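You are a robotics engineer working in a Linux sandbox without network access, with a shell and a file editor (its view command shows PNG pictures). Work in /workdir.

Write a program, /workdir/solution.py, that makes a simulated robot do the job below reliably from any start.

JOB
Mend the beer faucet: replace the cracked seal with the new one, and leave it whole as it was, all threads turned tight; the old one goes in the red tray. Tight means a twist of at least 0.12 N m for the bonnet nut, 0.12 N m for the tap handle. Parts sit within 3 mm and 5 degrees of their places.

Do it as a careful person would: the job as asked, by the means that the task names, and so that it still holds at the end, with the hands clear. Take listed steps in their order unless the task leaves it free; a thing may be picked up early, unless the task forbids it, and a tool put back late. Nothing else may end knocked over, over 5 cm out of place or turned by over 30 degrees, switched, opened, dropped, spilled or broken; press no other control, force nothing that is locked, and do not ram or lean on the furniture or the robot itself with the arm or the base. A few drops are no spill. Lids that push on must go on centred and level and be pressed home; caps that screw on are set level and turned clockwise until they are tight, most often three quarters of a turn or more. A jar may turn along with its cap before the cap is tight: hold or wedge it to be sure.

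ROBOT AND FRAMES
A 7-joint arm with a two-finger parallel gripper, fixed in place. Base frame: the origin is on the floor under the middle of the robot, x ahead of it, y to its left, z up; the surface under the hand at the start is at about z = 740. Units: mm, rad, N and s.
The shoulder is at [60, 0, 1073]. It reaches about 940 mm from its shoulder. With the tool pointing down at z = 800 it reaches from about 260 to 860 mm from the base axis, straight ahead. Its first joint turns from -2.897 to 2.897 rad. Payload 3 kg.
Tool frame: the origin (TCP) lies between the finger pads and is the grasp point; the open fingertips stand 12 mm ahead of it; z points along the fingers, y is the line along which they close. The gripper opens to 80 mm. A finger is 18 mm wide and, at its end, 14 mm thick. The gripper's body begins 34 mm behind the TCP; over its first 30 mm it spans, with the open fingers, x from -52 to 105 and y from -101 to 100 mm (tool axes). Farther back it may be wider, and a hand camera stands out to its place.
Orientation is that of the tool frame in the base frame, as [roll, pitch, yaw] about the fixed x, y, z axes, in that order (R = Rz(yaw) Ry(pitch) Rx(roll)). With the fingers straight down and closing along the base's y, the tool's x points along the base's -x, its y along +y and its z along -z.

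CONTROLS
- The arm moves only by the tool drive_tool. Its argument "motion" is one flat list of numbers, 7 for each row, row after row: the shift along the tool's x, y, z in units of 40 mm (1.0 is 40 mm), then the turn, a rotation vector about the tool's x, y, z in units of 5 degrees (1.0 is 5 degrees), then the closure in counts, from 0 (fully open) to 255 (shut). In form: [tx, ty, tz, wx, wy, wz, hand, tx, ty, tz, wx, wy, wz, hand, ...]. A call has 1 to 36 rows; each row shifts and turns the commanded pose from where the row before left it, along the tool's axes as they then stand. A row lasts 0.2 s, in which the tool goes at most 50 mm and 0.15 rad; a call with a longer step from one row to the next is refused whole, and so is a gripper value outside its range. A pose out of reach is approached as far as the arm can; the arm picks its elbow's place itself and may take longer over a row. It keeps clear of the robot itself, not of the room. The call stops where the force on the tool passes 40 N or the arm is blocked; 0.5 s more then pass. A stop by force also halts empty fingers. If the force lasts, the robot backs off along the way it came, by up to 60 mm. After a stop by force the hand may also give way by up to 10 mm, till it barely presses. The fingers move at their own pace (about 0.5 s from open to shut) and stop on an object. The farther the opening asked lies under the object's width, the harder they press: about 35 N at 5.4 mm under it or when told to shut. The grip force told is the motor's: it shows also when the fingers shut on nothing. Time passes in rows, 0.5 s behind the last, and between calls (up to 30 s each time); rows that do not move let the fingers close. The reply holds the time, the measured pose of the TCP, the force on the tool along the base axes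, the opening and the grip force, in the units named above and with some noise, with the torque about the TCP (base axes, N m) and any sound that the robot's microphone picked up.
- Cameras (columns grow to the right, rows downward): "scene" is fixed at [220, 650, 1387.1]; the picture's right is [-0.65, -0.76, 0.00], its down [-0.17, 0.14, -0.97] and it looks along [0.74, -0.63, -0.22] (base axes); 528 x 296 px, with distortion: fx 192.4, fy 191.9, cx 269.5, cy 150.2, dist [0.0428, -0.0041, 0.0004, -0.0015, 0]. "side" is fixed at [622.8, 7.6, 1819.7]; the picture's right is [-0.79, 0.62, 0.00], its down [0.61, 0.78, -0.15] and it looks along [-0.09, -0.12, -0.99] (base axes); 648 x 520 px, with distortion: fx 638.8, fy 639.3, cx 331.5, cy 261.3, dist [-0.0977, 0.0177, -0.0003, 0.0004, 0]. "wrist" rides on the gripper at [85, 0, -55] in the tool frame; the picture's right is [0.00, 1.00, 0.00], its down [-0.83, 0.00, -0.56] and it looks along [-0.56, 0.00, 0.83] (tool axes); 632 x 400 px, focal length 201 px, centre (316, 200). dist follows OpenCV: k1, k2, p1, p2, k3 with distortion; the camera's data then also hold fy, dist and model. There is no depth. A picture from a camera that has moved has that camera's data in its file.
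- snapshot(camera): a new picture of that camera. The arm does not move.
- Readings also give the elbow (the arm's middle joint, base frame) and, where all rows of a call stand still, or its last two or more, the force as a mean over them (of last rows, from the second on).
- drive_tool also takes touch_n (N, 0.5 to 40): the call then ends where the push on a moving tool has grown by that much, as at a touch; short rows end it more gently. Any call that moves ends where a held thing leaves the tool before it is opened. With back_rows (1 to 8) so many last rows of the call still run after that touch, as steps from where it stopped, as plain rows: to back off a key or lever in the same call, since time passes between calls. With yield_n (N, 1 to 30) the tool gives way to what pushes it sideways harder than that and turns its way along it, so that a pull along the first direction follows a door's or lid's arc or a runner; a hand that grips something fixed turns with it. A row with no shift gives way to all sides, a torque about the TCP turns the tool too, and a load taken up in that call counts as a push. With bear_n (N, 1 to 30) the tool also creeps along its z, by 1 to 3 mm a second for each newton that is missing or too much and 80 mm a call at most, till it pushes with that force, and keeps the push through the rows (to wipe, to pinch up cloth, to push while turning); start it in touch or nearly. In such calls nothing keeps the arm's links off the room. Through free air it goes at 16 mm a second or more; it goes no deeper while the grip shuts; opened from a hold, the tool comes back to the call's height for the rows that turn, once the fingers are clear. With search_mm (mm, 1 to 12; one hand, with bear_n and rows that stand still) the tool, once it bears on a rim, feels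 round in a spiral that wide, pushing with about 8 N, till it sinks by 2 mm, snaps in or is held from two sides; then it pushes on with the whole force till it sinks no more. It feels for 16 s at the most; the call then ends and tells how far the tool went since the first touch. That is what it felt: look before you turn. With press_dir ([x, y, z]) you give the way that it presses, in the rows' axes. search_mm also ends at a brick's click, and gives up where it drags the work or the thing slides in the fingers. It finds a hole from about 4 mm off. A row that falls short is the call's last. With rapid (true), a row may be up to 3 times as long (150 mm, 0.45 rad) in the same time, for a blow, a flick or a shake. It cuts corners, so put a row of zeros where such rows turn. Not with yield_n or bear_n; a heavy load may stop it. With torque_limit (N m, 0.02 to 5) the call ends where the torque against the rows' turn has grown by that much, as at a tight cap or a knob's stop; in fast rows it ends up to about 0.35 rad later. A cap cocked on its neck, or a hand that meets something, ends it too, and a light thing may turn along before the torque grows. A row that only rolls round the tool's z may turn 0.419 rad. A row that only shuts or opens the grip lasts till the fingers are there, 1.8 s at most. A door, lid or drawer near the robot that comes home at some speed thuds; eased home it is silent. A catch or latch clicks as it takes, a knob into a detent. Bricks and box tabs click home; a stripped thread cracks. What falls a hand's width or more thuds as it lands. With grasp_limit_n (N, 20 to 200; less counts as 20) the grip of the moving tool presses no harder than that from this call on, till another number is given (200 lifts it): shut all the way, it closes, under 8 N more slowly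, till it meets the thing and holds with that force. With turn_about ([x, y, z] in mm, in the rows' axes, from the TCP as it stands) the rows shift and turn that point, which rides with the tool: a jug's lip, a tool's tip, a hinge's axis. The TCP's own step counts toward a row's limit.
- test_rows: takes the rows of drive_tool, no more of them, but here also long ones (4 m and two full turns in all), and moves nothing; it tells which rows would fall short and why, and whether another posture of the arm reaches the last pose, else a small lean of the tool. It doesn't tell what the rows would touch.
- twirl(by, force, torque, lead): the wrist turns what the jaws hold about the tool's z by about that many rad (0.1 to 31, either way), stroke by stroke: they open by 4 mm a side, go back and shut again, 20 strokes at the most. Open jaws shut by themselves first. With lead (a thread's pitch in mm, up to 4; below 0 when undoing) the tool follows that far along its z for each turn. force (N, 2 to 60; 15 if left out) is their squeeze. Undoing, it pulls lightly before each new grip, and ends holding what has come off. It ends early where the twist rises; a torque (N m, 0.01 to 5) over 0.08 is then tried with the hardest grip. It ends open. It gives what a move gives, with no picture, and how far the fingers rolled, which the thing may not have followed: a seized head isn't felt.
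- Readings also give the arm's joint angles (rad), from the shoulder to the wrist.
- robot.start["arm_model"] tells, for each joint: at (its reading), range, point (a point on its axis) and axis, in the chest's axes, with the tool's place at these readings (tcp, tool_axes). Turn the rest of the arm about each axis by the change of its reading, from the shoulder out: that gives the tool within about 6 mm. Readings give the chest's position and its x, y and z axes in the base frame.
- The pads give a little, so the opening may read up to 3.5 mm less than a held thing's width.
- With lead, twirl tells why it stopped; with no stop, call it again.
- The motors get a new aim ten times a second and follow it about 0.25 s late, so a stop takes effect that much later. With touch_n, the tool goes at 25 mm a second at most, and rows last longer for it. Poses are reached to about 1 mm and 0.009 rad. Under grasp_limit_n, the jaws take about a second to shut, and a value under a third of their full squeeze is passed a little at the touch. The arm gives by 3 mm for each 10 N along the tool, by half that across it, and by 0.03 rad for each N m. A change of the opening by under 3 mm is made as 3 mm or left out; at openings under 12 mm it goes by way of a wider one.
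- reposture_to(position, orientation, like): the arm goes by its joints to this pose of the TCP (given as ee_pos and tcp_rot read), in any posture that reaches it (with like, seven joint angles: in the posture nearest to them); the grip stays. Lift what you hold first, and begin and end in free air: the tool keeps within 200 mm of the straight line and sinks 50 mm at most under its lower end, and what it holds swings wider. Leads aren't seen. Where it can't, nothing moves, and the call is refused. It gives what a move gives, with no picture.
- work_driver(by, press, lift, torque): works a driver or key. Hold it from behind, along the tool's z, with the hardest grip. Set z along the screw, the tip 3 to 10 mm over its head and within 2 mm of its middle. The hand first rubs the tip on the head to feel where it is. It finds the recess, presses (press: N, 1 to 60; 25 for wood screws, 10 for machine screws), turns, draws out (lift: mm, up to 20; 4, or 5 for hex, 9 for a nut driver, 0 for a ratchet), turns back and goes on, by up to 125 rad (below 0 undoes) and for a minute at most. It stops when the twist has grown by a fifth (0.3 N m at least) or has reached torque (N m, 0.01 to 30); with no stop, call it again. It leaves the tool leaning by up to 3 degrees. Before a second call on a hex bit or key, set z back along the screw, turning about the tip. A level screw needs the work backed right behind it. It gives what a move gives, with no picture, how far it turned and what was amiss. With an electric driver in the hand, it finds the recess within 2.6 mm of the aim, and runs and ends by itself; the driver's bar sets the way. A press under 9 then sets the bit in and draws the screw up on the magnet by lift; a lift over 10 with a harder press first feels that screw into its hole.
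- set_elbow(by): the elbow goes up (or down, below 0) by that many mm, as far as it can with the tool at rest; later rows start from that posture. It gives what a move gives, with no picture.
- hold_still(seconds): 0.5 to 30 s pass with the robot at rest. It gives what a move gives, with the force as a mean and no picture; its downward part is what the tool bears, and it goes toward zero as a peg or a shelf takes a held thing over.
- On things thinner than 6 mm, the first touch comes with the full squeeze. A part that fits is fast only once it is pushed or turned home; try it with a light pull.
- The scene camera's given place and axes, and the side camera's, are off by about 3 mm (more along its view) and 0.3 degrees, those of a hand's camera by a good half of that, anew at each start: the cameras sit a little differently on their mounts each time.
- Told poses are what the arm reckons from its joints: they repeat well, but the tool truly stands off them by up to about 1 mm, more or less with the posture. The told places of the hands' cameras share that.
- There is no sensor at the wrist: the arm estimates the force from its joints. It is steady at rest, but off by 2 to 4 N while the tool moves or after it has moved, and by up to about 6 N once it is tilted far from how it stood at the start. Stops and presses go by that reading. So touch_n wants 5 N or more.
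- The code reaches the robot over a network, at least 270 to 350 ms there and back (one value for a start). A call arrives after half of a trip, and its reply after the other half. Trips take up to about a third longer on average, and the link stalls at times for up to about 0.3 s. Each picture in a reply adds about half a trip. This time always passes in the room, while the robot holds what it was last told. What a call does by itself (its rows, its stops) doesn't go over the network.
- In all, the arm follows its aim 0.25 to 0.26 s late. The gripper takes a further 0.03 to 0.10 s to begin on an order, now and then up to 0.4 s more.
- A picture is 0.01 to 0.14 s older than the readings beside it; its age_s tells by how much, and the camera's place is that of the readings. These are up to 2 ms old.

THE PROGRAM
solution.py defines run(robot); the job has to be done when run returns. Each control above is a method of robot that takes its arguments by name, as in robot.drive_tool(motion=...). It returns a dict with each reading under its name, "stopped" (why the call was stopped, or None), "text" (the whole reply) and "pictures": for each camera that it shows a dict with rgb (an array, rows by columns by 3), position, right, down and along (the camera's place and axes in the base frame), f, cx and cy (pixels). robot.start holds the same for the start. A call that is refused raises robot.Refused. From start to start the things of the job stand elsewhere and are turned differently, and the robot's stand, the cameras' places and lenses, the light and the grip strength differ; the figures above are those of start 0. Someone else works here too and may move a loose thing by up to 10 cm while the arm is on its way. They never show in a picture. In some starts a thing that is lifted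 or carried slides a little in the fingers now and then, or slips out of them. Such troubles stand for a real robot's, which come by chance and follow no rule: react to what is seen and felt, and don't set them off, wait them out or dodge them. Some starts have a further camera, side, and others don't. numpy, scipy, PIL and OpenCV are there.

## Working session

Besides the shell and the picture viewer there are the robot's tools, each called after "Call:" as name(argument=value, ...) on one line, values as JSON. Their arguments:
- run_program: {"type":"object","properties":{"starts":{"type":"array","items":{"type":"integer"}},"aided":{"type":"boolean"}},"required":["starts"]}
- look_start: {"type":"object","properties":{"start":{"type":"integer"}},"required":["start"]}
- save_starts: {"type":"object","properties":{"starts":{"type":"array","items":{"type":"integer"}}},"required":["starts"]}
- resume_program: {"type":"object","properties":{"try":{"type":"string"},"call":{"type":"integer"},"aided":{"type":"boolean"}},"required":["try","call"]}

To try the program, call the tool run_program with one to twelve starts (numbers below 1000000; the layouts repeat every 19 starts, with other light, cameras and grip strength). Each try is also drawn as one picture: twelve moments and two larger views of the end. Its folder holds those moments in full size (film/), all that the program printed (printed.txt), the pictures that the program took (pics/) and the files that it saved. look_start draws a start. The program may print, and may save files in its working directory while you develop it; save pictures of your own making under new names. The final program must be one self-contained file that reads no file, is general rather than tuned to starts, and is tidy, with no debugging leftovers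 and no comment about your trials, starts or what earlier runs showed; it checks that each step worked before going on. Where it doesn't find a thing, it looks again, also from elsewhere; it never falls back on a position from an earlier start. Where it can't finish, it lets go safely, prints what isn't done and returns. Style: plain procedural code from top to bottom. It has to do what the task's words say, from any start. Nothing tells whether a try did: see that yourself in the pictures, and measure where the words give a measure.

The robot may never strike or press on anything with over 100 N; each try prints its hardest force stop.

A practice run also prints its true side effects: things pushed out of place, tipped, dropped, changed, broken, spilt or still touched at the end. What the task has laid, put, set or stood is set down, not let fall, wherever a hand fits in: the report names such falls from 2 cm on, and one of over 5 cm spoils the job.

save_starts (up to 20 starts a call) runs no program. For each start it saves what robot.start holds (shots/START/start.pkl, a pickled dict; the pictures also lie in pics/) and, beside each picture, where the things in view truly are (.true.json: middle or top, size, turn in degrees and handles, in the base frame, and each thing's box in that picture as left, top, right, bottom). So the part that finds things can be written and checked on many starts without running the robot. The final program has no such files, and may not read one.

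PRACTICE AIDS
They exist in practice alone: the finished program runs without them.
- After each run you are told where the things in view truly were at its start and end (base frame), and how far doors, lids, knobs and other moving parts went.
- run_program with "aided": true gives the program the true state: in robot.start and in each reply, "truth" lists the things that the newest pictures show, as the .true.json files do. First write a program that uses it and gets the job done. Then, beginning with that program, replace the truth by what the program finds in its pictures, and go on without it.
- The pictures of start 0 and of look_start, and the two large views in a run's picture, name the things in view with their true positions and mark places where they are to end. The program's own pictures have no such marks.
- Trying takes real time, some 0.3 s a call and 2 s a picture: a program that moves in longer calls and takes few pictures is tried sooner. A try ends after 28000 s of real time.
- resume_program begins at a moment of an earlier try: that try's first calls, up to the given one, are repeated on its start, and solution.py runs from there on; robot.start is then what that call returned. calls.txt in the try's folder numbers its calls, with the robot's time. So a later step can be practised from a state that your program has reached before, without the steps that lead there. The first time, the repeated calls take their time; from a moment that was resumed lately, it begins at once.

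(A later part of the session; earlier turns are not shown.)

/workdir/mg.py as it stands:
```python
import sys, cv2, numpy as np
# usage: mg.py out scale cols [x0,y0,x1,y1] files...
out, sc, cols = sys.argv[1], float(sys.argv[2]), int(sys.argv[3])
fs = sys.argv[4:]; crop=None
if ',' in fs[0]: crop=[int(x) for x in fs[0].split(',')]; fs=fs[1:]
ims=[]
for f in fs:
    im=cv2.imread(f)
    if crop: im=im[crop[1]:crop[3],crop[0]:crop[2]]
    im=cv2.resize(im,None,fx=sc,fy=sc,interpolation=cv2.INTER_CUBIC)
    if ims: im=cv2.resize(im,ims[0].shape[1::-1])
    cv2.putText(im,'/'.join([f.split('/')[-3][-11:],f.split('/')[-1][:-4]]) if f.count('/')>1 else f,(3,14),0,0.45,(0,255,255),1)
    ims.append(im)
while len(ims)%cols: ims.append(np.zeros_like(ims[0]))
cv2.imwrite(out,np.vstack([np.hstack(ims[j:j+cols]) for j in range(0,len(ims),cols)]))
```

```bash
cd /workdir; ls runs/014_start0/pics | head -8; python3 - <<'E'
import json
for s in (0,):
    L=[json.loads(l) for l in open(f'runs/014_start{s}/log.jsonl')]
    print([(x['n'],x['tag']) for x in L])
E
f=($(ls runs/014_start0/pics/*wrist.png)); python3 mg.py v/a.png 1 3 ${f[0]} ${f[1]} ${f[2]} ${f[3]} ${f[4]} ${f[5]} ${f[13]} ${f[14]} ${f[22]}
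```

```text
000_scene.json
000_scene.png
000_side.json
000_side.png
000_wrist.json
000_wrist.png
002_wrist.json
002_wrist.png
[(1, 'survey'), (2, 'survey'), (3, 'above'), (4, 'ring'), (5, 'ring'), (6, 'ring'), (7, 'before unscrew'), (8, 'off'), (9, 'turned'), (10, 'carried'), (11, 'lowered'), (12, 'set'), (13, 'stem ring'), (14, 'stem ring'), (15, 'stem ring'), (16, 'before unscrew'), (17, 'off'), (18, 'turned'), (19, 'carried'), (20, 'lowered'), (21, 'set'), (22, 'old seal'), (23, 'gripped'), (24, 'off'), (25, 'carried'), (26, 'lowered'), (27, 'set'), (28, 'tray'), (29, 'high'), (30, 'hover'), (31, 'at'), (32, 'gripped'), (33, 'lifted'), (34, 'raised'), (35, 'over stem'), (36, 'at stem'), (37, 'on stem'), (38, 'seated'), (39, 'high'), (40, 'hover'), (41, 'high'), (42, 'hover'), (43, 'at'), (44, 'gripped'), (45, 'lifted'), (46, 'raised'), (47, 'over stem'), (48, 'at stem'), (49, 'on stem'), (50, 'screwed'), (51, 'nut done'), (52, 'high'), (53, 'hover'), (54, 'at'), (55, 'gripped'), (56, 'lifted'), (57, 'raised'), (58, 'over stem'), (59, 'at stem'), (60, 'on stem'), (61, 'screwed'), (62, 'done'), (63, 'done')]
```

View /workdir/v/a.png

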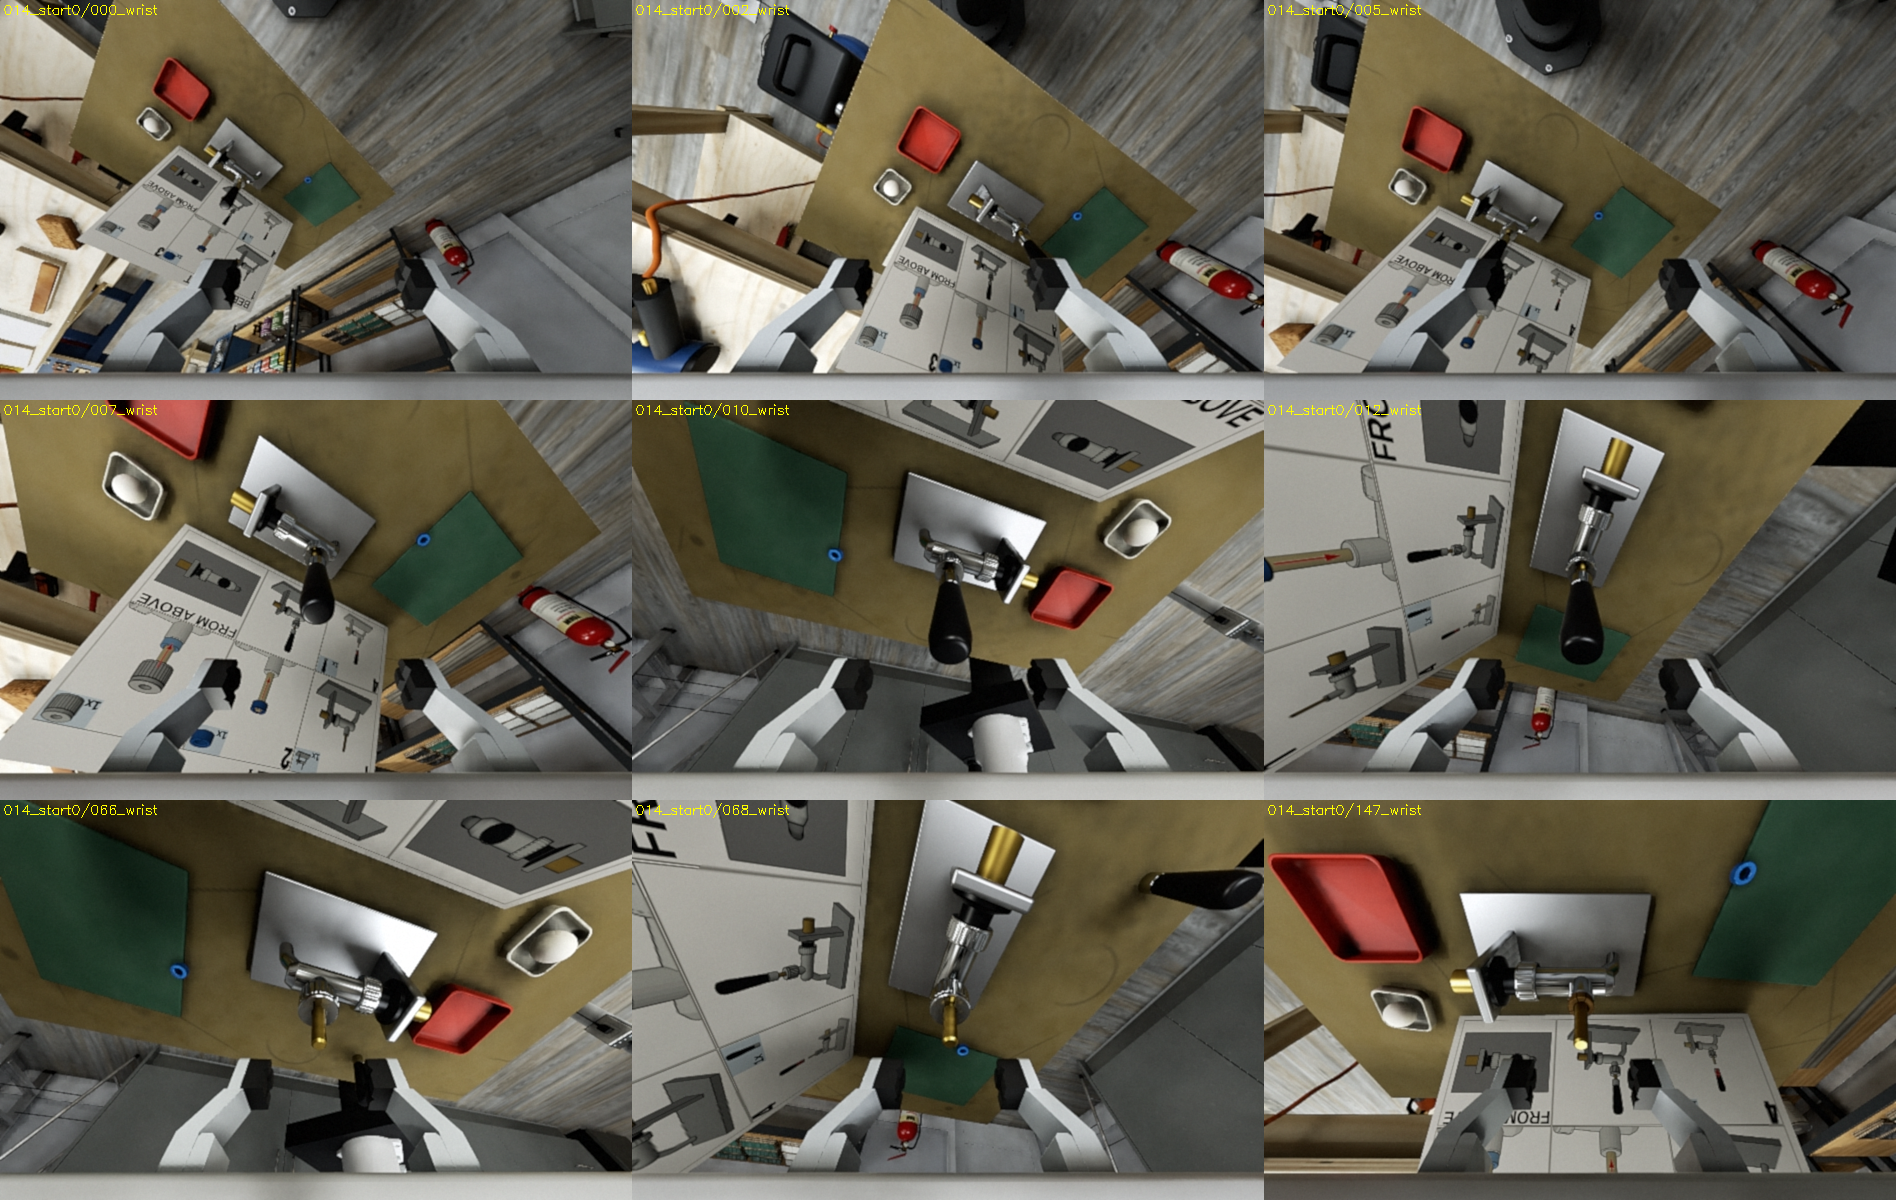

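```bash
cd /workdir; grep -h -i "twist\|twirl" runs/0*/printed.txt | cut -c1-420 | head -20; echo; grep -n "stroke\|stopped" runs/014_start0/printed.txt | sed -n 28,50p | cut -c1-220
```

```text
t657.2 p[504.9, 261.1, 949.2] r[-3.142, 0.002, -2.319] F[0.3, -1.0, -0.8] T[0.12, 0.12, -0.04] w40.0 g0.2 the twist at the wrist rose to the torque asked for mean force=[0.3, -0.94, -0.81] stops so far=1, the hardest at 40 N fingers rolled=1.955 strokes=3

225:  stroke 4 15.3
230:  stroke 5 18.4
235:  stroke 6 21.5
239:    t386.3 p[647.2, -138.2, 869.3] r[-3.136, -0.003, -1.056] F[-0.7, 1.5, 1.5] Tz0.11 w27.3 g35.4 q7 -2.238 stopped in row 4: the torque grew by the amount asked; the commanded p 
240:  stroke 7 22.1
270:    t420.2 p[647.1, -137.9, 953.5] r[3.14, 0.005, 2.356] F[-0.6, 0.3, 0.3] Tz0.03 w25.1 g34.3 q7 0.531 stopped in row 10: the force on the tool changed by as much as was ask 
276:  stroke 0 3.4
281:  stroke 1 6.7
286:  stroke 2 10.1
291:  stroke 3 13.4
296:  stroke 4 16.8
300:    t468.5 p[646.9, -139.2, 948.2] r[3.141, 0.002, -1.751] F[-1.5, 2.0, 2.3] Tz0.06 w25.7 g35.4 q7 -1.59 stopped in row 6: the torque grew by the amount asked; the commanded p 
301:  stroke 5 18.3
```

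Call:
save_starts(starts=[100,101,102,103,104,105,106,107,108,109,110,111,112,113,114,115,116,117,118])

```text
shots/100: start.pkl, pics/000_scene.true.json, pics/000_wrist.true.json, pics/000_side.true.json
shots/101: start.pkl, pics/000_scene.true.json, pics/000_wrist.true.json, pics/000_side.true.json
shots/102: start.pkl, pics/000_scene.true.json, pics/000_wrist.true.json, pics/000_side.true.json
shots/103: start.pkl, pics/000_scene.true.json, pics/000_wrist.true.json, pics/000_side.true.json
shots/104: start.pkl, pics/000_scene.true.json, pics/000_wrist.true.json, pics/000_side.true.json
shots/105: start.pkl, pics/000_scene.true.json, pics/000_wrist.true.json, pics/000_side.true.json
shots/106: start.pkl, pics/000_scene.true.json, pics/000_wrist.true.json, pics/000_side.true.json
shots/107: start.pkl, pics/000_scene.true.json, pics/000_wrist.true.json, pics/000_side.true.json
shots/108: start.pkl, pics/000_scene.true.json, pics/000_wrist.true.json, pics/000_side.true.json
shots/109: start.pkl, pics/000_scene.true.json, pics/000_wrist.true.json, pics/000_side.true.json
shots/110: start.pkl, pics/000_scene.true.json, pics/000_wrist.true.json, pics/000_side.true.json
shots/111: start.pkl, pics/000_scene.true.json, pics/000_wrist.true.json, pics/000_side.true.json
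shots/112: start.pkl, pics/000_scene.true.json, pics/000_wrist.true.json, pics/000_side.true.json
shots/113: start.pkl, pics/000_scene.true.json, pics/000_wrist.true.json, pics/000_side.true.json
shots/114: start.pkl, pics/000_scene.true.json, pics/000_wrist.true.json, pics/000_side.true.json
shots/115: start.pkl, pics/000_scene.true.json, pics/000_wrist.true.json, pics/000_side.true.json
shots/116: start.pkl, pics/000_scene.true.json, pics/000_wrist.true.json, pics/000_side.true.json
shots/117: start.pkl, pics/000_scene.true.json, pics/000_wrist.true.json, pics/000_side.true.json
shots/118: start.pkl, pics/000_scene.true.json, pics/000_wrist.true.json, pics/000_side.true.json
```

```bash
cd /workdir; sed -n 200,246p runs/014_start0/printed.txt | cut -c1-150; python3 - <<'E'
import pickle, json, numpy as np
for i in list(range(100,119)):
    s=pickle.load(open(f'shots/{i}/start.pkl','rb')); t={x['name']:x for x in json.load(open(f'shots/{i}/pics/000_side.true.json'))['things']}
    j=i%19; s0=pickle.load(open(f'shots/{j}/start.pkl','rb')); t0={x['name']:x for x in json.load(open(f'shots/{j}/pics/000_side.true.json'))['things']}
    print(i,j,s['ee_pos'],s0['ee_pos'],s['chest position'],t['bonnet nut']['centre'],t0['bonnet nut']['centre'],t['new seal']['centre'],t0['new seal']['centre'], s['pictures']['wrist']['f'], s['pictures']['wrist']['rgb'].shape)
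E
```

```text
  LOOK 49 on stem bonnet nut [647.0, -138.0, 866.0] tilt 0 in hand [-0.9 -0.2  9.5]
    t322.4 p[645.6, -137.3, 875.3] r[3.138, -0.003, -0.304] F[-1.5, 1.7, 1.2] Tz0.14 w40.7 g0.0 q7 -2.915  
    t323.5 p[647.5, -138.4, 875.7] r[-3.14, 0.003, -0.312] F[-2.6, -0.5, -0.7] Tz0.16 w40.7 g0.1 q7 -2.915  
    t324.9 p[647.5, -138.1, 875.5] r[3.141, 0.003, -0.312] F[-2.8, -0.5, 1.8] Tz0.17 w26.6 g35.1 q7 -2.915  
    t327.5 p[646.4, -137.4, 874.8] r[3.14, -0.002, 2.656] F[-4.0, 3.1, 2.1] Tz0.13 w26.6 g34.3 q7 0.138  
  stroke 0 3.1
    t330.5 p[648.1, -137.4, 874.5] r[-3.14, 0.0, -0.279] F[-0.5, -0.4, -1.0] Tz0.04 w40.7 g0.1 q7 -2.944  
    t331.5 p[646.4, -138.3, 875.0] r[-3.138, 0.0, -0.288] F[-0.7, 0.6, 0.4] Tz0.03 w40.7 g0.1 q7 -2.939  
    t332.9 p[646.7, -137.8, 874.9] r[-3.136, -0.002, -0.288] F[1.3, 1.4, 3.0] Tz0.06 w27.3 g34.9 q7 -2.941  
    t336.0 p[647.1, -137.9, 874.2] r[3.138, 0.002, 2.647] F[3.7, 4.6, 0.8] Tz0.0 w27.3 g34.9 q7 0.143  
  stroke 1 6.1
    t339.8 p[646.6, -138.5, 873.4] r[3.14, 0.0, -0.278] F[-0.4, 1.6, -0.5] Tz0.07 w41.1 g0.1 q7 -2.943  
    t340.8 p[646.7, -138.5, 873.5] r[-3.141, 0.0, -0.286] F[0.6, 0.1, 0.6] Tz0.11 w41.1 g0.0 q7 -2.936  
    t342.3 p[647.1, -137.9, 873.9] r[-3.141, -0.002, -0.286] F[-1.5, 1.5, 4.3] Tz0.14 w27.1 g34.9 q7 -2.934  
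    t345.4 p[646.8, -137.9, 873.2] r[3.139, 0.0, 2.665] F[-3.0, 1.3, 0.4] Tz0.12 w27.1 g35.1 q7 0.127  
  stroke 2 9.2
    t348.2 p[646.5, -137.8, 872.8] r[3.14, 0.0, -0.281] F[-1.9, 1.6, -0.1] Tz0.13 w41.1 g0.1 q7 -2.937  
    t349.2 p[646.5, -138.2, 873.2] r[-3.141, 0.0, -0.291] F[-0.7, 1.2, 0.2] Tz0.11 w41.1 g0.2 q7 -2.929  
    t350.6 p[646.6, -138.0, 873.1] r[-3.137, -0.004, -0.291] F[-4.1, 2.0, 6.4] Tz0.11 w26.6 g35.0 q7 -2.936  
    t353.2 p[646.9, -137.9, 872.2] r[3.14, 0.0, 2.651] F[-2.1, 3.4, 0.7] Tz0.12 w26.6 g35.6 q7 0.14  
  stroke 3 12.3
    t356.3 p[646.9, -137.6, 871.8] r[-3.137, -0.002, -0.276] F[-2.6, 2.0, -0.4] Tz0.14 w40.7 g0.1 q7 -2.946  
    t357.3 p[647.3, -138.6, 871.9] r[-3.138, 0.0, -0.288] F[-1.2, 0.2, -0.4] Tz0.15 w40.7 g0.1 q7 -2.936  
    t358.7 p[647.4, -138.2, 872.0] r[-3.138, 0.0, -0.288] F[-1.4, 2.0, -0.7] Tz0.12 w27.3 g35.2 q7 -2.936  
    t361.3 p[646.7, -137.8, 871.2] r[3.14, -0.002, 2.651] F[-5.2, 4.2, -0.2] Tz0.08 w27.3 g34.5 q7 0.138  
  stroke 4 15.3
    t364.5 p[647.3, -139.0, 871.4] r[3.14, 0.007, -0.283] F[0.2, 1.7, -1.0] Tz0.01 w41.4 g0.1 q7 -2.936  
    t365.5 p[647.0, -137.4, 871.7] r[-3.14, -0.005, -0.286] F[-0.9, 0.1, 1.0] Tz0.03 w41.4 g0.1 q7 -2.932  
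    t366.9 p[646.8, -137.9, 871.5] r[-3.14, -0.005, -0.288] F[-1.1, 0.0, 2.5] Tz0.01 w26.8 g35.1 q7 -2.932  
    t370.4 p[647.2, -137.9, 870.9] r[3.14, 0.002, 2.662] F[-0.9, 1.9, 0.2] Tz0.08 w26.8 g34.8 q7 0.127  
  stroke 5 18.4
    t373.5 p[646.6, -137.2, 870.9] r[-3.139, -0.002, -0.285] F[-2.6, 0.6, -1.3] Tz-0.04 w40.9 g0.1 q7 -2.932  
    t374.5 p[647.6, -138.3, 869.7] r[-3.14, 0.0, -0.295] F[-1.1, 1.4, -0.5] Tz0.02 w40.9 g0.1 q7 -2.925  
    t375.9 p[647.6, -138.2, 869.7] r[-3.14, 0.0, -0.295] F[-2.6, 1.5, 2.5] Tz0.02 w27.1 g35.2 q7 -2.925  
    t379.3 p[646.5, -137.6, 869.0] r[-3.138, 0.0, 2.661] F[-4.6, 3.4, 0.8] Tz-0.02 w27.1 g35.3 q7 0.131  
  stroke 6 21.5
    t382.3 p[647.6, -137.9, 868.6] r[3.14, 0.002, -0.274] F[-1.9, 1.2, -0.7] Tz0.12 w40.9 g0.1 q7 -2.936  
    t383.4 p[647.0, -139.1, 869.6] r[3.14, 0.0, -0.284] F[-3.1, -0.7, -1.0] Tz0.09 w40.9 g0.1 q7 -2.93  
    t384.8 p[647.2, -138.2, 869.4] r[-3.136, -0.004, -0.285] F[-0.5, 4.6, 1.1] Tz0.07 w27.3 g35.4 q7 -2.937  
    t386.3 p[647.2, -138.2, 869.3] r[-3.136, -0.003, -1.056] F[-0.7, 1.5, 1.5] Tz0.11 w27.3 g35.4 q7 -2.238 stopped in row 4: the torque grew by the a
  stroke 7 22.1
    t388.3 p[647.1, -138.5, 869.2] r[-3.138, 0.005, -2.299] F[-1.2, -0.9, 0.3] Tz-0.01 w41.4 g0.0 q7 -1.094  
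    t389.3 p[647.1, -138.5, 869.0] r[-3.138, 0.005, -2.29] F[-1.0, 0.2, -0.2] Tz-0.01 w41.4 g0.1 q7 -1.101  
    t390.5 p[647.0, -138.1, 869.1] r[-3.137, -0.004, -2.29] F[-2.7, -0.7, -2.1] Tz-0.04 w27.1 g35.0 q7 -1.091  
    t391.5 p[647.0, -138.1, 869.1] r[-3.136, -0.003, -2.333] F[-1.1, 0.9, 0.0] Tz-0.04 w27.1 g35.1 q7 -1.052  
    t392.6 p[647.0, -138.1, 869.0] r[-3.136, -0.003, -2.382] F[-1.3, 0.0, 0.1] Tz0.01 w27.1 g35.3 q7 -1.005  
    t393.6 p[647.0, -138.1, 869.0] r[-3.137, -0.002, -2.433] F[-1.6, 1.0, -1.0] Tz0.09 w27.1 g35.2 q7 -0.96  
100 5 [329.1, 334.8, 1168.8] [255.1, 457.3, 1225.9] [-0.0, 0.0, 1072.9] [555.0, 310.0, 857.0] [555.0, 310.0, 857.0] [437.0, 536.0, 750.0] [437.0, 536.0, 750.0] 201.4 (400, 632, 3)
101 6 [-84.4, 415.1, 1223.1] [90.3, 431.2, 1155.8] [-0.2, -0.1, 1073.1] [315.0, 682.0, 857.0] [315.0, 682.0, 857.0] [113.0, 636.0, 744.0] [113.0, 636.0, 744.0] 201.4 (400, 632, 3)
102 7 [169.2, 487.7, 1219.9] [148.3, 519.9, 1225.2] [-0.0, 0.1, 1073.1] [244.0, 682.0, 857.0] [244.0, 682.0, 857.0] [132.0, 800.0, 750.0] [132.0, 800.0, 750.0] 201.4 (400, 632, 3)
103 8 [443.0, 176.1, 1188.2] [400.8, 90.2, 1159.1] [-0.1, -0.2, 1072.8] [505.0, 260.0, 857.0] [505.0, 260.0, 857.0] [390.0, 279.0, 744.0] [390.0, 279.0, 744.0] 201.4 (400, 632, 3)
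104 9 [334.9, 327.2, 1228.6] [410.6, 279.8, 1167.7] [0.1, -0.2, 1073.1] [350.0, 647.0, 857.0] [350.0, 647.0, 857.0] [187.0, 685.0, 750.0] [187.0, 685.0, 750.0] 201.4 (400, 632, 3)
105 10 [-64.7, 434.5, 1204.7] [66.2, 485.1, 1166.3] [0.0, -0.0, 1073.0] [173.0, 682.0, 857.0] [173.0, 682.0, 857.0] [-9.0, 809.0, 750.0] [-9.0, 809.0, 750.0] 201.4 (400, 632, 3)
106 11 [370.9, 282.3, 1163.1] [407.5, 92.1, 1205.8] [-0.0, 0.1, 1073.0] [505.0, 310.0, 857.0] [505.0, 310.0, 857.0] [409.0, 295.0, 744.0] [409.0, 295.0, 744.0] 201.4 (400, 632, 3)
107 12 [274.5, 255.5, 1184.9] [402.5, 252.7, 1220.5] [0.0, 0.2, 1073.0] [505.0, 310.0, 857.0] [505.0, 310.0, 857.0] [375.0, 218.0, 744.0] [375.0, 218.0, 744.0] 201.4 (400, 632, 3)
108 13 [396.5, 114.7, 1163.3] [378.1, 389.7, 1225.2] [-0.1, -0.0, 1073.0] [605.0, 260.0, 857.0] [605.0, 260.0, 857.0] [472.0, 338.0, 744.0] [472.0, 338.0, 744.0] 201.4 (400, 632, 3)
109 14 [297.0, 402.0, 1171.5] [390.1, 315.2, 1233.6] [0.2, -0.1, 1073.1] [315.0, 682.0, 857.0] [315.0, 682.0, 857.0] [190.0, 659.0, 744.0] [190.0, 659.0, 744.0] 201.4 (400, 632, 3)
110 15 [437.0, 130.7, 1187.0] [371.3, 319.0, 1179.7] [0.1, 0.1, 1072.9] [555.0, 360.0, 857.0] [555.0, 360.0, 857.0] [368.0, 252.0, 744.0] [368.0, 252.0, 744.0] 201.4 (400, 632, 3)
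111 16 [328.1, 295.6, 1237.9] [424.1, 279.4, 1232.0] [-0.0, 0.0, 1073.1] [605.0, 410.0, 857.0] [605.0, 410.0, 857.0] [522.0, 660.0, 750.0] [523.0, 660.0, 750.0] 201.4 (400, 632, 3)
112 17 [-150.5, 382.2, 1250.0] [175.9, 403.5, 1139.2] [-0.1, -0.0, 1072.9] [279.0, 647.0, 857.0] [279.0, 647.0, 857.0] [38.0, 649.0, 750.0] [38.0, 649.0, 750.0] 201.4 (400, 632, 3)
113 18 [371.6, 48.1, 1140.4] [355.7, 205.5, 1145.1] [-0.0, 0.1, 1072.9] [505.0, 360.0, 857.0] [505.0, 360.0, 857.0] [408.0, 621.0, 750.0] [408.0, 621.0, 750.0] 201.4 (400, 632, 3)
114 0 [552.4, -0.0, 1190.3] [488.5, 51.0, 1246.5] [0.2, -0.1, 1073.0] [647.0, -138.0, 857.0] [647.0, -138.0, 857.0] [702.0, 25.0, 750.0] [702.0, 25.0, 750.0] 201.4 (400, 632, 3)
115 1 [127.8, 534.8, 1228.0] [355.7, 233.8, 1169.6] [-0.0, 0.0, 1073.1] [208.0, 576.0, 857.0] [208.0, 576.0, 857.0] [128.0, 461.0, 744.0] [128.0, 461.0, 744.0] 201.4 (400, 632, 3)
116 2 [121.8, 451.9, 1177.7] [-78.4, 471.3, 1158.8] [0.1, -0.0, 1072.9] [244.0, 612.0, 857.0] [244.0, 612.0, 857.0] [164.0, 462.0, 744.0] [164.0, 462.0, 744.0] 201.4 (400, 632, 3)
117 3 [477.2, 254.3, 1170.7] [-194.3, 361.4, 1153.8] [-0.0, -0.2, 1072.9] [173.0, 612.0, 857.0] [173.0, 612.0, 857.0] [48.0, 604.0, 744.0] [48.0, 604.0, 744.0] 201.4 (400, 632, 3)
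118 4 [-24.9, 447.5, 1146.6] [109.6, 378.3, 1234.1] [0.2, -0.0, 1073.0] [279.0, 647.0, 857.0] [279.0, 647.0, 857.0] [163.0, 579.0, 744.0] [163.0, 579.0, 744.0] 201.4 (400, 632, 3)
```

```bash
cd /workdir; f=($(ls runs/014_start0/pics/*wrist.png)); g=($(ls runs/014_start7/pics/*wrist.png)); python3 mg.py v/a.png 2 5 226,140,406,370 ${f[8]} ${f[17]} ${f[22]} ${f[24]} ${f[30]} ${f[35]} ${f[38]} ${f[42]} ${f[47]} ${f[53]} ${g[40]} ${g[45]} ${g[49]} ${g[51]} ${g[56]}; tail -12 runs/014_start3/printed.txt | cut -c1-600
```

```text
Traceback (most recent call last):
  File "solution.py", line 184, in run
    move(bot, at(axis - 110 * unit(b) + s * unit(b + np.pi / 2), 1110), facing(b, -0.25)); look(bot, "survey")
    ~~~~^^^^^^^^^^^^^^^^^^^^^^^^^^^^^^^^^^^^^^^^^^^^^^^^^^^^^^^^^^^^^^^^^^^^^^^^^^^^^^^^^
  File "solution.py", line 57, in move
    if "out of reach" in r["text"]: raise RuntimeError("reach")
                                    ^^^^^^^^^^^^^^^^^^^^^^^^^^^
RuntimeError: reach
```

View /workdir/v/a.png

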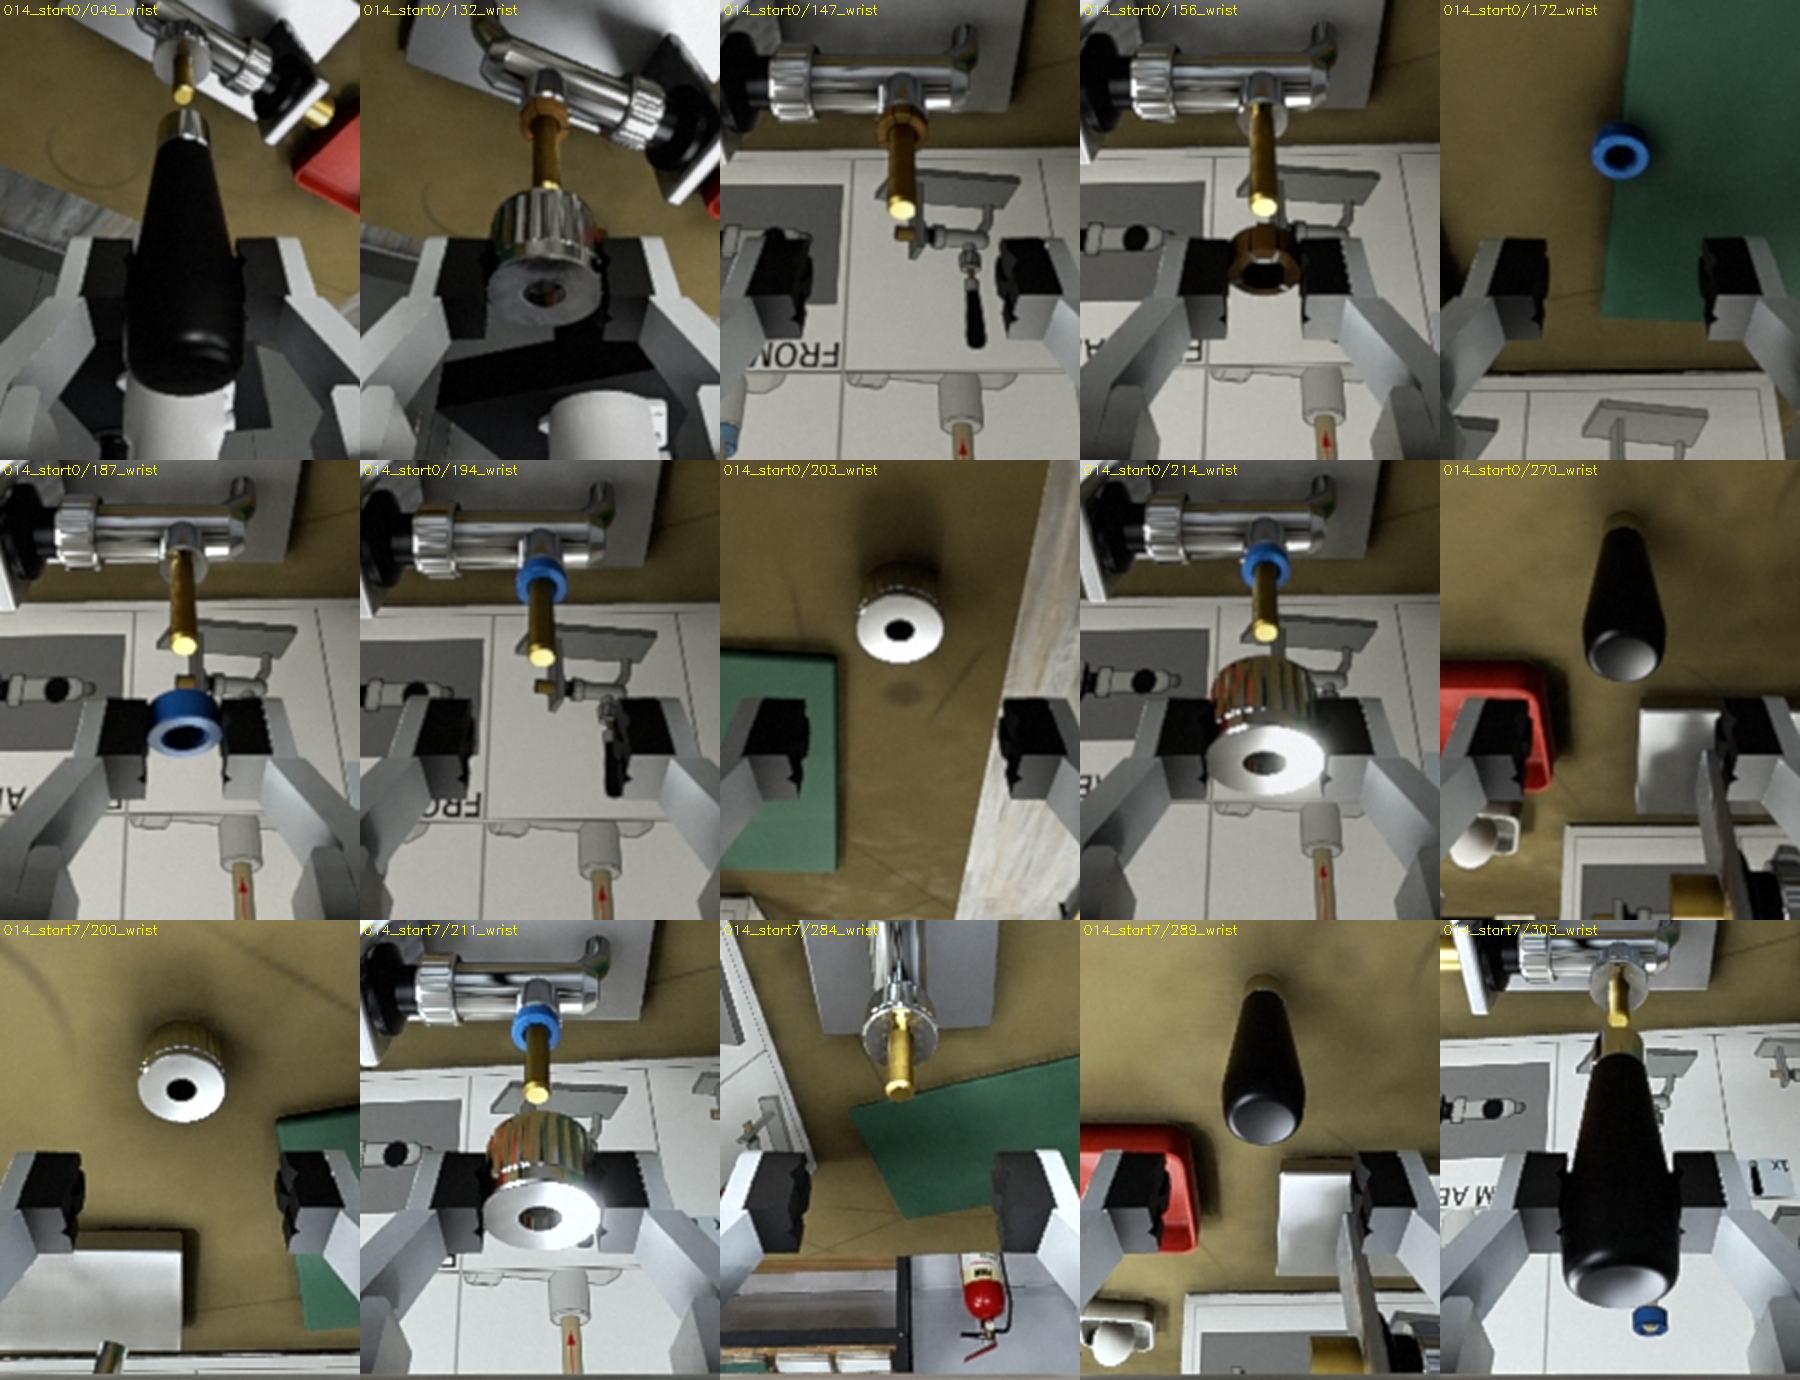

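```bash
cd /workdir; cat > aided2.py <<'E'
import json
from types import SimpleNamespace
import numpy as np
from scipy.spatial.transform import Rotation as Rot

UP = np.array([0.0, 0.0, 1.0])
SHOULDER = np.array([60.0, 0.0, 0.0])

def wrap(a, mid=0.0):
    return (a - mid + np.pi) % (2 * np.pi) - np.pi + mid
def unit(a):
    return np.array([np.cos(a), np.sin(a), 0.0])
def at(p, z):
    return np.array([p[0], p[1], z], float)
def bearing(p):
    return np.arctan2(p[1] - SHOULDER[1], p[0] - SHOULDER[0])
def radius(p):
    return np.hypot(*(p - SHOULDER)[:2])
def polar(b, r, z):
    return at(SHOULDER + r * unit(b), z)
def spin(v):
    return Rot.from_rotvec(v).as_matrix()
def heading(R):
    return np.arctan2(-R[0, 1], R[1, 1])
def facing(head, lean=0.0):
    return spin(head * UP) @ spin([0.0, -lean, 0.0]) @ np.diag([-1.0, 1.0, -1.0])
def counts(width):
    return float(np.clip(255.0 * (1 - width / 80.0), 0, 255))
def log(*a):
    with open("trace.txt", "a") as f:
        print(*a, file=f)
def say(*a):
    log("##", *a); print(*a)

def note(bot, r):
    bot.last = r
    bot.p = np.array(r["ee_pos"], float)
    bot.R = Rot.from_euler("xyz", r["tcp_rot"]).as_matrix()
    bot.q7 = r["joint angles"][6]
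    extra = {k: v for k, v in r.items() if k not in ('t','ee_pos','tcp_rot','ft_force','torque','grip_width','gripper_force','stopped','text','truth','pictures','joint angles','elbow','chest position','chest axes', "joints allow a turn about the tool's z of", "arm_model", "mean force", "stops so far") and not k.startswith("stopped in")}
    log(f"    t{r['t']} p{r['ee_pos']} r{r['tcp_rot']} F{r['ft_force']} Tz{r['torque'][2]} w{r['grip_width']} g{r['gripper_force']} q7 {bot.q7} {(r['stopped'] or '')[:170]} {extra or ''}")
    if r["stopped"] and "as much as was asked" not in r["stopped"] and "torque grew" not in r["stopped"]:
        say("STOP", r["t"], r["stopped"][:200])
    return r

def drive(bot, rows, **opts):
    for i in range(0, len(rows), 36):
        r = note(bot, bot.robot.drive_tool(motion=[float(x) for row in rows[i:i + 36] for x in row], **opts))
        if r["stopped"]:
            break
    return r

def move(bot, p, R=None, step=35.0, **opts):
    R = bot.R if R is None else R
    a, b = (np.array([bearing(v), radius(v), v[2]]) for v in (bot.p, p))
    h0 = wrap(heading(bot.R), a[0] - bot.q7)
    h1 = wrap(heading(R), h0 if R is bot.R else b[0] + 0.9)
    L0, L1 = spin(-h0 * UP) @ bot.R, spin(-h1 * UP) @ R
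    rv = Rot.from_matrix(L0.T @ L1).as_rotvec()
    way = np.linalg.norm((b - a) * [max(a[1], b[1]), 1, 1])
    n = int(max(1, np.ceil(way / step), np.ceil((np.linalg.norm(rv) + abs(h1 - h0)) / 0.145)))
    rows, pa, Ra = [], bot.p, bot.R
    for s in np.arange(1, n + 1) / n:
        pb, Rb = polar(*(a + (b - a) * s)), spin((h0 + (h1 - h0) * s) * UP) @ L0 @ spin(rv * s)
        rows.append([*(Ra.T @ (pb - pa) / 40), *(np.degrees(Rot.from_matrix(Ra.T @ Rb).as_rotvec()) / 5), bot.hand])
        pa, Ra = pb, Rb
    r = drive(bot, rows, **opts)
    if "out of reach" in r["text"]: say("REACH", p, r["text"][:300])
    return r

def shift_row(bot, d):
    return [*(bot.R.T @ d / 40), 0, 0, 0, bot.hand]
def hand_row(bot, width):
    bot.hand = counts(width)
    return [0, 0, 0, 0, 0, 0, bot.hand]
def roll_rows(bot, a, per=0.41):
    n = int(max(1, np.ceil(abs(a) / per)))
    return [[0, 0, 0, 0, 0, np.degrees(a / n) / 5, bot.hand]] * n

def settle(bot, p, R=None, tol=0.5, **kw):
    move(bot, p, R, **kw)
    for _ in range(4):
        e = p - bot.p
        if np.hypot(*e[:2]) < tol and abs(e[2]) < 0.8:
            break
        drive(bot, [shift_row(bot, 0.7 * e)])

def jaws(bot, width, **o):
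    return drive(bot, [hand_row(bot, width)], **o)

def look(bot, tag, *names):
    r = bot.robot.snapshot(camera="wrist")
    bot.n += 1
    with open("log.jsonl", "a") as f:
        f.write(json.dumps(dict(n=bot.n, tag=tag, names=names, p=bot.p.tolist(), R=bot.R.tolist(), w=bot.last["grip_width"], truth=r["truth"])) + "\n")
    for t in r["truth"]:
        old = bot.truth.get(t["name"])
        k = "centre" if "centre" in t else "top"
        if old and t["name"] != bot.holding and np.linalg.norm(np.array(old[k]) - t[k]) > 13:
            say("MOVED", bot.n, tag, t["name"], old[k], "->", t[k], "tilt", t.get("tilt"))
        bot.truth[t["name"]] = t
        if t["name"] in names:
            h = bot.R.T @ (np.array(t["centre"]) - bot.p)
            log("  LOOK", bot.n, tag, t["name"], t["centre"], "tilt", t["tilt"], "in hand", np.round(h, 1))
            if t["name"] == bot.holding:
                if bot.inhand is not None and (np.linalg.norm(h - bot.inhand[0]) > 2.3 or abs(t["tilt"] - bot.inhand[1]) > 3):
                    say("SLID", bot.n, tag, t["name"], np.round(bot.inhand[0], 1), bot.inhand[1], "->", np.round(h, 1), t["tilt"])
                bot.inhand = (h, t["tilt"])
    return r

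def where(bot, name):
    return np.array(bot.truth[name]["centre"], float)

def noise(bot, s):
    return at(bot.rng.uniform(-s, s, 2), 0)

def unscrew(bot, axis, z, width, pitch, name):
    bot.hand = counts(width + 20)
    settle(bot, at(axis, z), facing(bearing(axis) - 0.4), step=15)
    total = 0
    for k in range(16):
        if k:
            drive(bot, [shift_row(bot, -4 * UP), hand_row(bot, width + 14)] + roll_rows(bot, 0.4 - bot.q7))
            move(bot, at(axis, z), facing(heading(bot.R)))
        q = bot.q7
        drive(bot, [hand_row(bot, 0)] + roll_rows(bot, -3.2 - bot.q7), grasp_limit_n=200)
        total += q - bot.q7
        z += pitch * (q - bot.q7) / 2 / np.pi
        z0, f0 = bot.p[2], bot.last["ft_force"][2]
        drive(bot, [shift_row(bot, 2 * UP)] * 2)
        rise, pull = bot.p[2] - z0, f0 - bot.last["ft_force"][2]
        log("  stroke", k, round(total, 1), "rise", round(rise, 1), "pull", round(pull, 1))
        if rise > 2.0:
            say("off", name, round(total, 1), round(rise, 1), round(pull, 1))
            bot.holding, bot.inhand = name, None
            return total
    raise RuntimeError("not off")

def twist(bot, width):
    drive(bot, [hand_row(bot, 0)] + roll_rows(bot, 0.2, 0.05))
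    t1, q1 = bot.last["torque"][2], bot.q7
    jaws(bot, width + 14)
    return round(t1 - bot.last["torque"][2], 2), round(bot.q7 - q1, 3)

def screw(bot, axis, width, pitch, name, zmin):
    z = bot.p[2]
    total = 0
    jaws(bot, width + 14)
    bot.holding = name; bot.inhand = None
    ends = []
    for k in range(22):
        drive(bot, roll_rows(bot, -3.2 - bot.q7))
        move(bot, at(axis, z), facing(heading(bot.R)))
        q = bot.q7
        drive(bot, [hand_row(bot, 0), shift_row(bot, -1.0 * UP)], grasp_limit_n=200)
        r = drive(bot, roll_rows(bot, 0.2 - bot.q7), torque_limit=0.35)
        total += bot.q7 - q
        z = max(zmin, z - pitch * (bot.q7 - q) / 2 / np.pi)
        t1 = r["torque"][2]
        jaws(bot, width + 14)
        ends.append(round(t1 - bot.last["torque"][2], 2))
        log("  stroke", k, round(total, 1), ends[-1])
        if r["stopped"] or ends[-1] > 0.15:
            proofs = [twist(bot, width) for _ in range(3)]
            say("proof", name, round(total, 1), bool(r["stopped"]), ends, proofs)
            if np.median([p[0] for p in proofs]) > 0.18:
                break
    jaws(bot, width + 20)
    look(bot, "screwed", name)
    say("screwed", name, where(bot, name))
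    bot.holding = None

def held(bot, name, tag):
    look(bot, tag, name)
    if bot.last["grip_width"] < 5:
        say("LOST", name, tag)
        bot.holding = None
        bot.hand = 0
        move(bot, at(bot.p, max(bot.p[2], 1020)))
        for d in (-0.25, 0.25, 0):
            move(bot, polar(bearing(where(bot, name)) + d, 560, 1040), facing(bearing(bot.p), -0.2)); look(bot, "lost", name)
        say(bot.truth[name])
        raise RuntimeError("lost " + name)

def set_down(bot, spot, R, z, width, name):
    move(bot, at(spot, bot.p[2]), R); held(bot, name, "carried")
    move(bot, at(spot, z + 16), R); held(bot, name, "lowered")
    move(bot, at(spot, z - 8), R, step=1.5, touch_n=6)
    jaws(bot, width + 20); bot.inhand = None
    move(bot, bot.p + 45 * UP, step=15)
    look(bot, "set", name)
    bot.holding = None

def pick(bot, name, head, dz, width, limit):
    for _ in range(3):
        c = where(bot, name)
        lean = np.clip((radius(c) - 760) / 200, 0, 0.35)
        R = facing(bearing(c) if lean else head, lean)
        bot.hand = counts(width + 22)
        move(bot, at(c - 20 * unit(bearing(c)), 940), R); look(bot, "high", name)
        if np.linalg.norm(c - where(bot, name)) > 3:
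            continue
        move(bot, c + dz * UP - 45 * R[:, 2] + noise(bot, 3), R); look(bot, "hover", name)
        if np.linalg.norm(c - where(bot, name)) < 3:
            break
        move(bot, at(bot.p, 930))
    goal = c - dz * R[:, 2]
    if "seal" in name:
        settle(bot, goal + 8 * UP, R, step=15); look(bot, "low", name)
        move(bot, goal - 5 * UP, R, step=1, touch_n=6)
        say("touch", np.round(bot.p - goal, 1), bot.last["ft_force"])
        move(bot, at(goal, bot.p[2] + 1.5), R)
    else:
        settle(bot, goal, R, step=15)
    look(bot, "at", name)
    bot.holding, bot.inhand = name, None
    jaws(bot, 0, grasp_limit_n=limit); held(bot, name, "gripped")
    move(bot, bot.p + 25 * UP - (10 * unit(bearing(c)) if lean else 0), step=10); held(bot, name, "lifted")
    return R

def put_on(bot, axis, name, R, half, depth):
    c = bot.p - where(bot, name)
    move(bot, at(bot.p - 20 * unit(bearing(bot.p)), 898 + half + c[2] + 25)); held(bot, name, "raised")
    axis = faucet(bot, axis)
    move(bot, at(axis, 898 + half + 22) + c, R); held(bot, name, "over stem")
    axis = faucet(bot, axis)
    c = bot.p - where(bot, name)
    off = bot.rng.uniform(1, 3.5)
    start = at(axis, 898 + half + 3) + c
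    settle(bot, start + off * unit(bot.rng.uniform(0, 6.3)), R); held(bot, name, "at stem")
    off = (where(bot, name) - axis)[:2]
    move(bot, bot.p - (depth + 10) * UP, step=1.5, touch_n=7); held(bot, name, "on stem")
    say("insert", name, "off", off, "sank", round(start[2] - 3 - bot.p[2], 1), "of", depth, bot.last["ft_force"], (where(bot, name) - axis)[:2])
    if start[2] - 3 - bot.p[2] < depth - 5:
        r = drive(bot, [shift_row(bot, 0 * UP)] * 10, bear_n=8, search_mm=5)
        say("search", r["stopped"], [k for k in r if "felt" in k or "search" in k], round(start[2] - 3 - bot.p[2], 1))
        log(r["text"])
        held(bot, name, "searched")
        move(bot, at(bot.p, start[2] - depth - 10), step=1.5, touch_n=7); held(bot, name, "on stem")
        say("insert2", name, "sank", round(start[2] - 3 - bot.p[2], 1), "of", depth, bot.last["ft_force"], (where(bot, name) - axis)[:2])
        if start[2] - 3 - bot.p[2] < depth - 5:
            settle(bot, start, R)
            move(bot, bot.p - (depth + 10) * UP, step=1.5, touch_n=7); held(bot, name, "on stem")
            say("insert3", name, "sank", round(start[2] - 3 - bot.p[2], 1))
    return axis

def faucet(bot, axis):
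    return at(axis + bot.truth["FAUCET"]["centre"] - bot.base, 0) if "FAUCET" in bot.truth else axis

def run(robot):
    bot = SimpleNamespace(robot=robot, hand=0.0, n=0, truth={t["name"]: t for t in robot.start["truth"]}, holding=None, inhand=None)
    note(bot, robot.start)
    bot.rng = np.random.default_rng(int(abs(bot.p[0] * 10)))
    b = bearing(bot.p)
    note(bot, robot.reposture_to(position=polar(b, 480, 1190).tolist(), orientation=Rot.from_matrix(facing(b, -0.2)).as_euler("xyz").tolist(), like=[b, -0.3, 0, 2.0, 0, 1.5, 0]))
    log(bot.last["joint angles"])
    look(bot, "first")
    axis = at(where(bot, "bonnet nut"), 0)
    b = bearing(axis) + bot.rng.uniform(-0.12, 0.12)
    for s in (-0.33, 0, 0.33):
        move(bot, polar(b + s, 590, 1130), facing(b + s, -0.3)); look(bot, "survey")
    axis = at(where(bot, "bonnet nut"), 0)
    front = np.radians(bot.truth["bonnet nut"]["yaw"] + 90)
    f, l = unit(front), unit(front + np.pi / 2)
    b = bearing(axis)
    bot.hand = 0
    move(bot, at(axis + noise(bot, 6), 1030), facing(b)); look(bot, "above")
    axis = at(where(bot, "bonnet nut"), 0)
    for h in (2.9, 1.35, -0.2):
        move(bot, at(axis + noise(bot, 2), 995), facing(b + h)); look(bot, "ring")
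    seal = where(bot, "new seal")
    spots = [axis + u * f + v * l for u in range(-170, -40, 10) for v in range(-130, 300, 10) if (u <= -130 or v >= 190)]
    spots = [s for s in spots if 340 < radius(s) < 740]
    def far(others):
        return max(spots, key=lambda s: min(np.hypot(*(s - o)[:2]) for o in others))
    hspot = far([seal]); nspot = far([seal, hspot])
    R0 = facing(front)
    unscrew(bot, axis, 948, 26, 1.6, "tap handle")
    move(bot, bot.p + 30 * UP, step=8); held(bot, "tap handle", "off")
    move(bot, bot.p + 0, R0); held(bot, "tap handle", "turned")
    set_down(bot, hspot, R0, 808, 26, "tap handle")
    move(bot, at(bot.p, 945))
    for h in (2.9, 1.35, -0.2):
        move(bot, at(axis, 930), facing(b + h)); look(bot, "stem ring")
        axis = at(where(bot, "bonnet nut"), 0)
    jaws(bot, 0, grasp_limit_n=20)
    settle(bot, at(axis, 916))
    move(bot, at(axis, 904), step=0.7, touch_n=5)
    say("stem touch", bot.p[2], bot.last["ft_force"])
    move(bot, at(axis, 920)); jaws(bot, 47)
    unscrew(bot, axis, 867, 27, 1.5, "bonnet nut")
    move(bot, at(bot.p, 945), step=8); held(bot, "bonnet nut", "off")
    move(bot, bot.p + 0, R0); held(bot, "bonnet nut", "turned")
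    set_down(bot, nspot, R0, 762, 27, "bonnet nut")
    move(bot, at(bot.p, 930))
    bot.hand = counts(36)
    move(bot, at(axis, 930), R0); look(bot, "old seal", "cracked seal")
    axis = at(where(bot, "cracked seal"), 0)
    move(bot, at(axis, 930), R0)
    settle(bot, at(axis, 868.5), R0, step=15)
    bot.holding, bot.inhand = "cracked seal", None
    jaws(bot, 0, grasp_limit_n=20); held(bot, "cracked seal", "gripped")
    move(bot, at(bot.p, 930), step=6); held(bot, "cracked seal", "off")
    move(bot, at(np.array(bot.truth["faucet scrap"]["top"]), 900), R0); held(bot, "cracked seal", "over tray")
    set_down(bot, np.array(bot.truth["faucet scrap"]["top"]), R0, 757, 18, "cracked seal")
    move(bot, at(bot.p, 930)); look(bot, "tray", "cracked seal")
    R = pick(bot, "new seal", front, 9, 18, 20)
    put_on(bot, axis, "new seal", R, 4, 43)
    jaws(bot, 36); bot.inhand = None
    move(bot, at(bot.p, 930), step=15); look(bot, "seated", "new seal"); bot.holding = None
    axis = at(where(bot, "new seal"), 0)
    pick(bot, "bonnet nut", front, 10, 27, 200)
    put_on(bot, axis, "bonnet nut", R0, 10.5, 43)
    screw(bot, axis, 27, 1.5, "bonnet nut", 866.5)
    move(bot, at(bot.p, 930), step=15); look(bot, "nut done", "bonnet nut")
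    axis = at(where(bot, "bonnet nut"), 0)
    pick(bot, "tap handle", front, 25, 26, 200)
    put_on(bot, axis, "tap handle", R0, 41, 11)
    screw(bot, axis, 26, 1.6, "tap handle", 946)
    move(bot, at(bot.p, 1000), step=15); look(bot, "done", "tap handle", "bonnet nut")
    move(bot, at(axis - 60 * f, 1030), R0); look(bot, "done", "tap handle", "bonnet nut")
    say("end", where(bot, "tap handle"), where(bot, "bonnet nut"), bot.last.get("stops so far"))
E
cp aided2.py solution.py; python3 -c "
import json
for t in json.loads(open('runs/014_start0/log.jsonl').readline())['truth']: print(t)"
```

```text
{'name': 'new seal', 'centre': [702.0, 25.0, 750.0], 'size': [18.0, 18.0, 8.0], 'yaw': 121.0, 'tilt': 0, 'foot_top_z': [746.0, 754.0]}
{'name': 'bonnet nut', 'centre': [647.0, -138.0, 857.0], 'size': [27.0, 27.0, 21.0], 'yaw': -135.0, 'tilt': 0, 'foot_top_z': [847.0, 868.0]}
{'name': 'tap handle', 'centre': [647.0, -138.0, 923.0], 'size': [26.0, 26.0, 82.0], 'yaw': -135.0, 'tilt': 0, 'foot_top_z': [882.0, 964.0]}
{'name': 'faucet scrap', 'top': [460.0, -269.0, 744.0], 'size': [94.0, 94.0], 'yaw': -135.0}
{'name': 'beer faucet', 'centre': [629.0, -156.0, 819.0], 'size': [190.0, 120.0, 158.0], 'yaw': -135.0, 'tilt': 0, 'foot_top_z': [740.0, 898.0]}
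{'name': 'red tray', 'centre': [460.0, -269.0, 752.0], 'size': [100.0, 100.0, 25.0], 'yaw': -135.0, 'tilt': 0, 'foot_top_z': [740.0, 765.0]}
{'name': 'table football ball', 'centre': [536.0, -371.0, 761.0], 'size': [35.0, 35.0, 35.0], 'yaw': 125.0, 'tilt': 0, 'foot_top_z': [744.0, 779.0]}
{'name': 'odds dish', 'centre': [536.0, -371.0, 749.0], 'size': [65.0, 65.0, 18.0], 'yaw': -145.0, 'tilt': 0, 'foot_top_z': [740.0, 758.0]}
{'name': 'faucet leaflet', 'centre': [810.0, -251.0, 873.0], 'size': [420.0, 193.0, 265.0], 'yaw': -134.0, 'tilt': 0, 'foot_top_z': [740.0, 1005.0]}
```

```bash
cd /workdir; python3 - <<'E'
s=open('aided2.py').read()
s=s.replace('''    return at(axis + bot.truth["FAUCET"]["centre"] - bot.base, 0) if "FAUCET" in bot.truth else axis
''','''    t = bot.truth["beer faucet"]
    a = at(np.array(t["centre"]) + 25 * unit(np.radians(t["yaw"] + 180)), 0)
    return a if np.linalg.norm(a - axis) > 4 else axis
''')
open('aided2.py','w').write(s)
E
cp aided2.py solution.py
```

```text
(no output)
```

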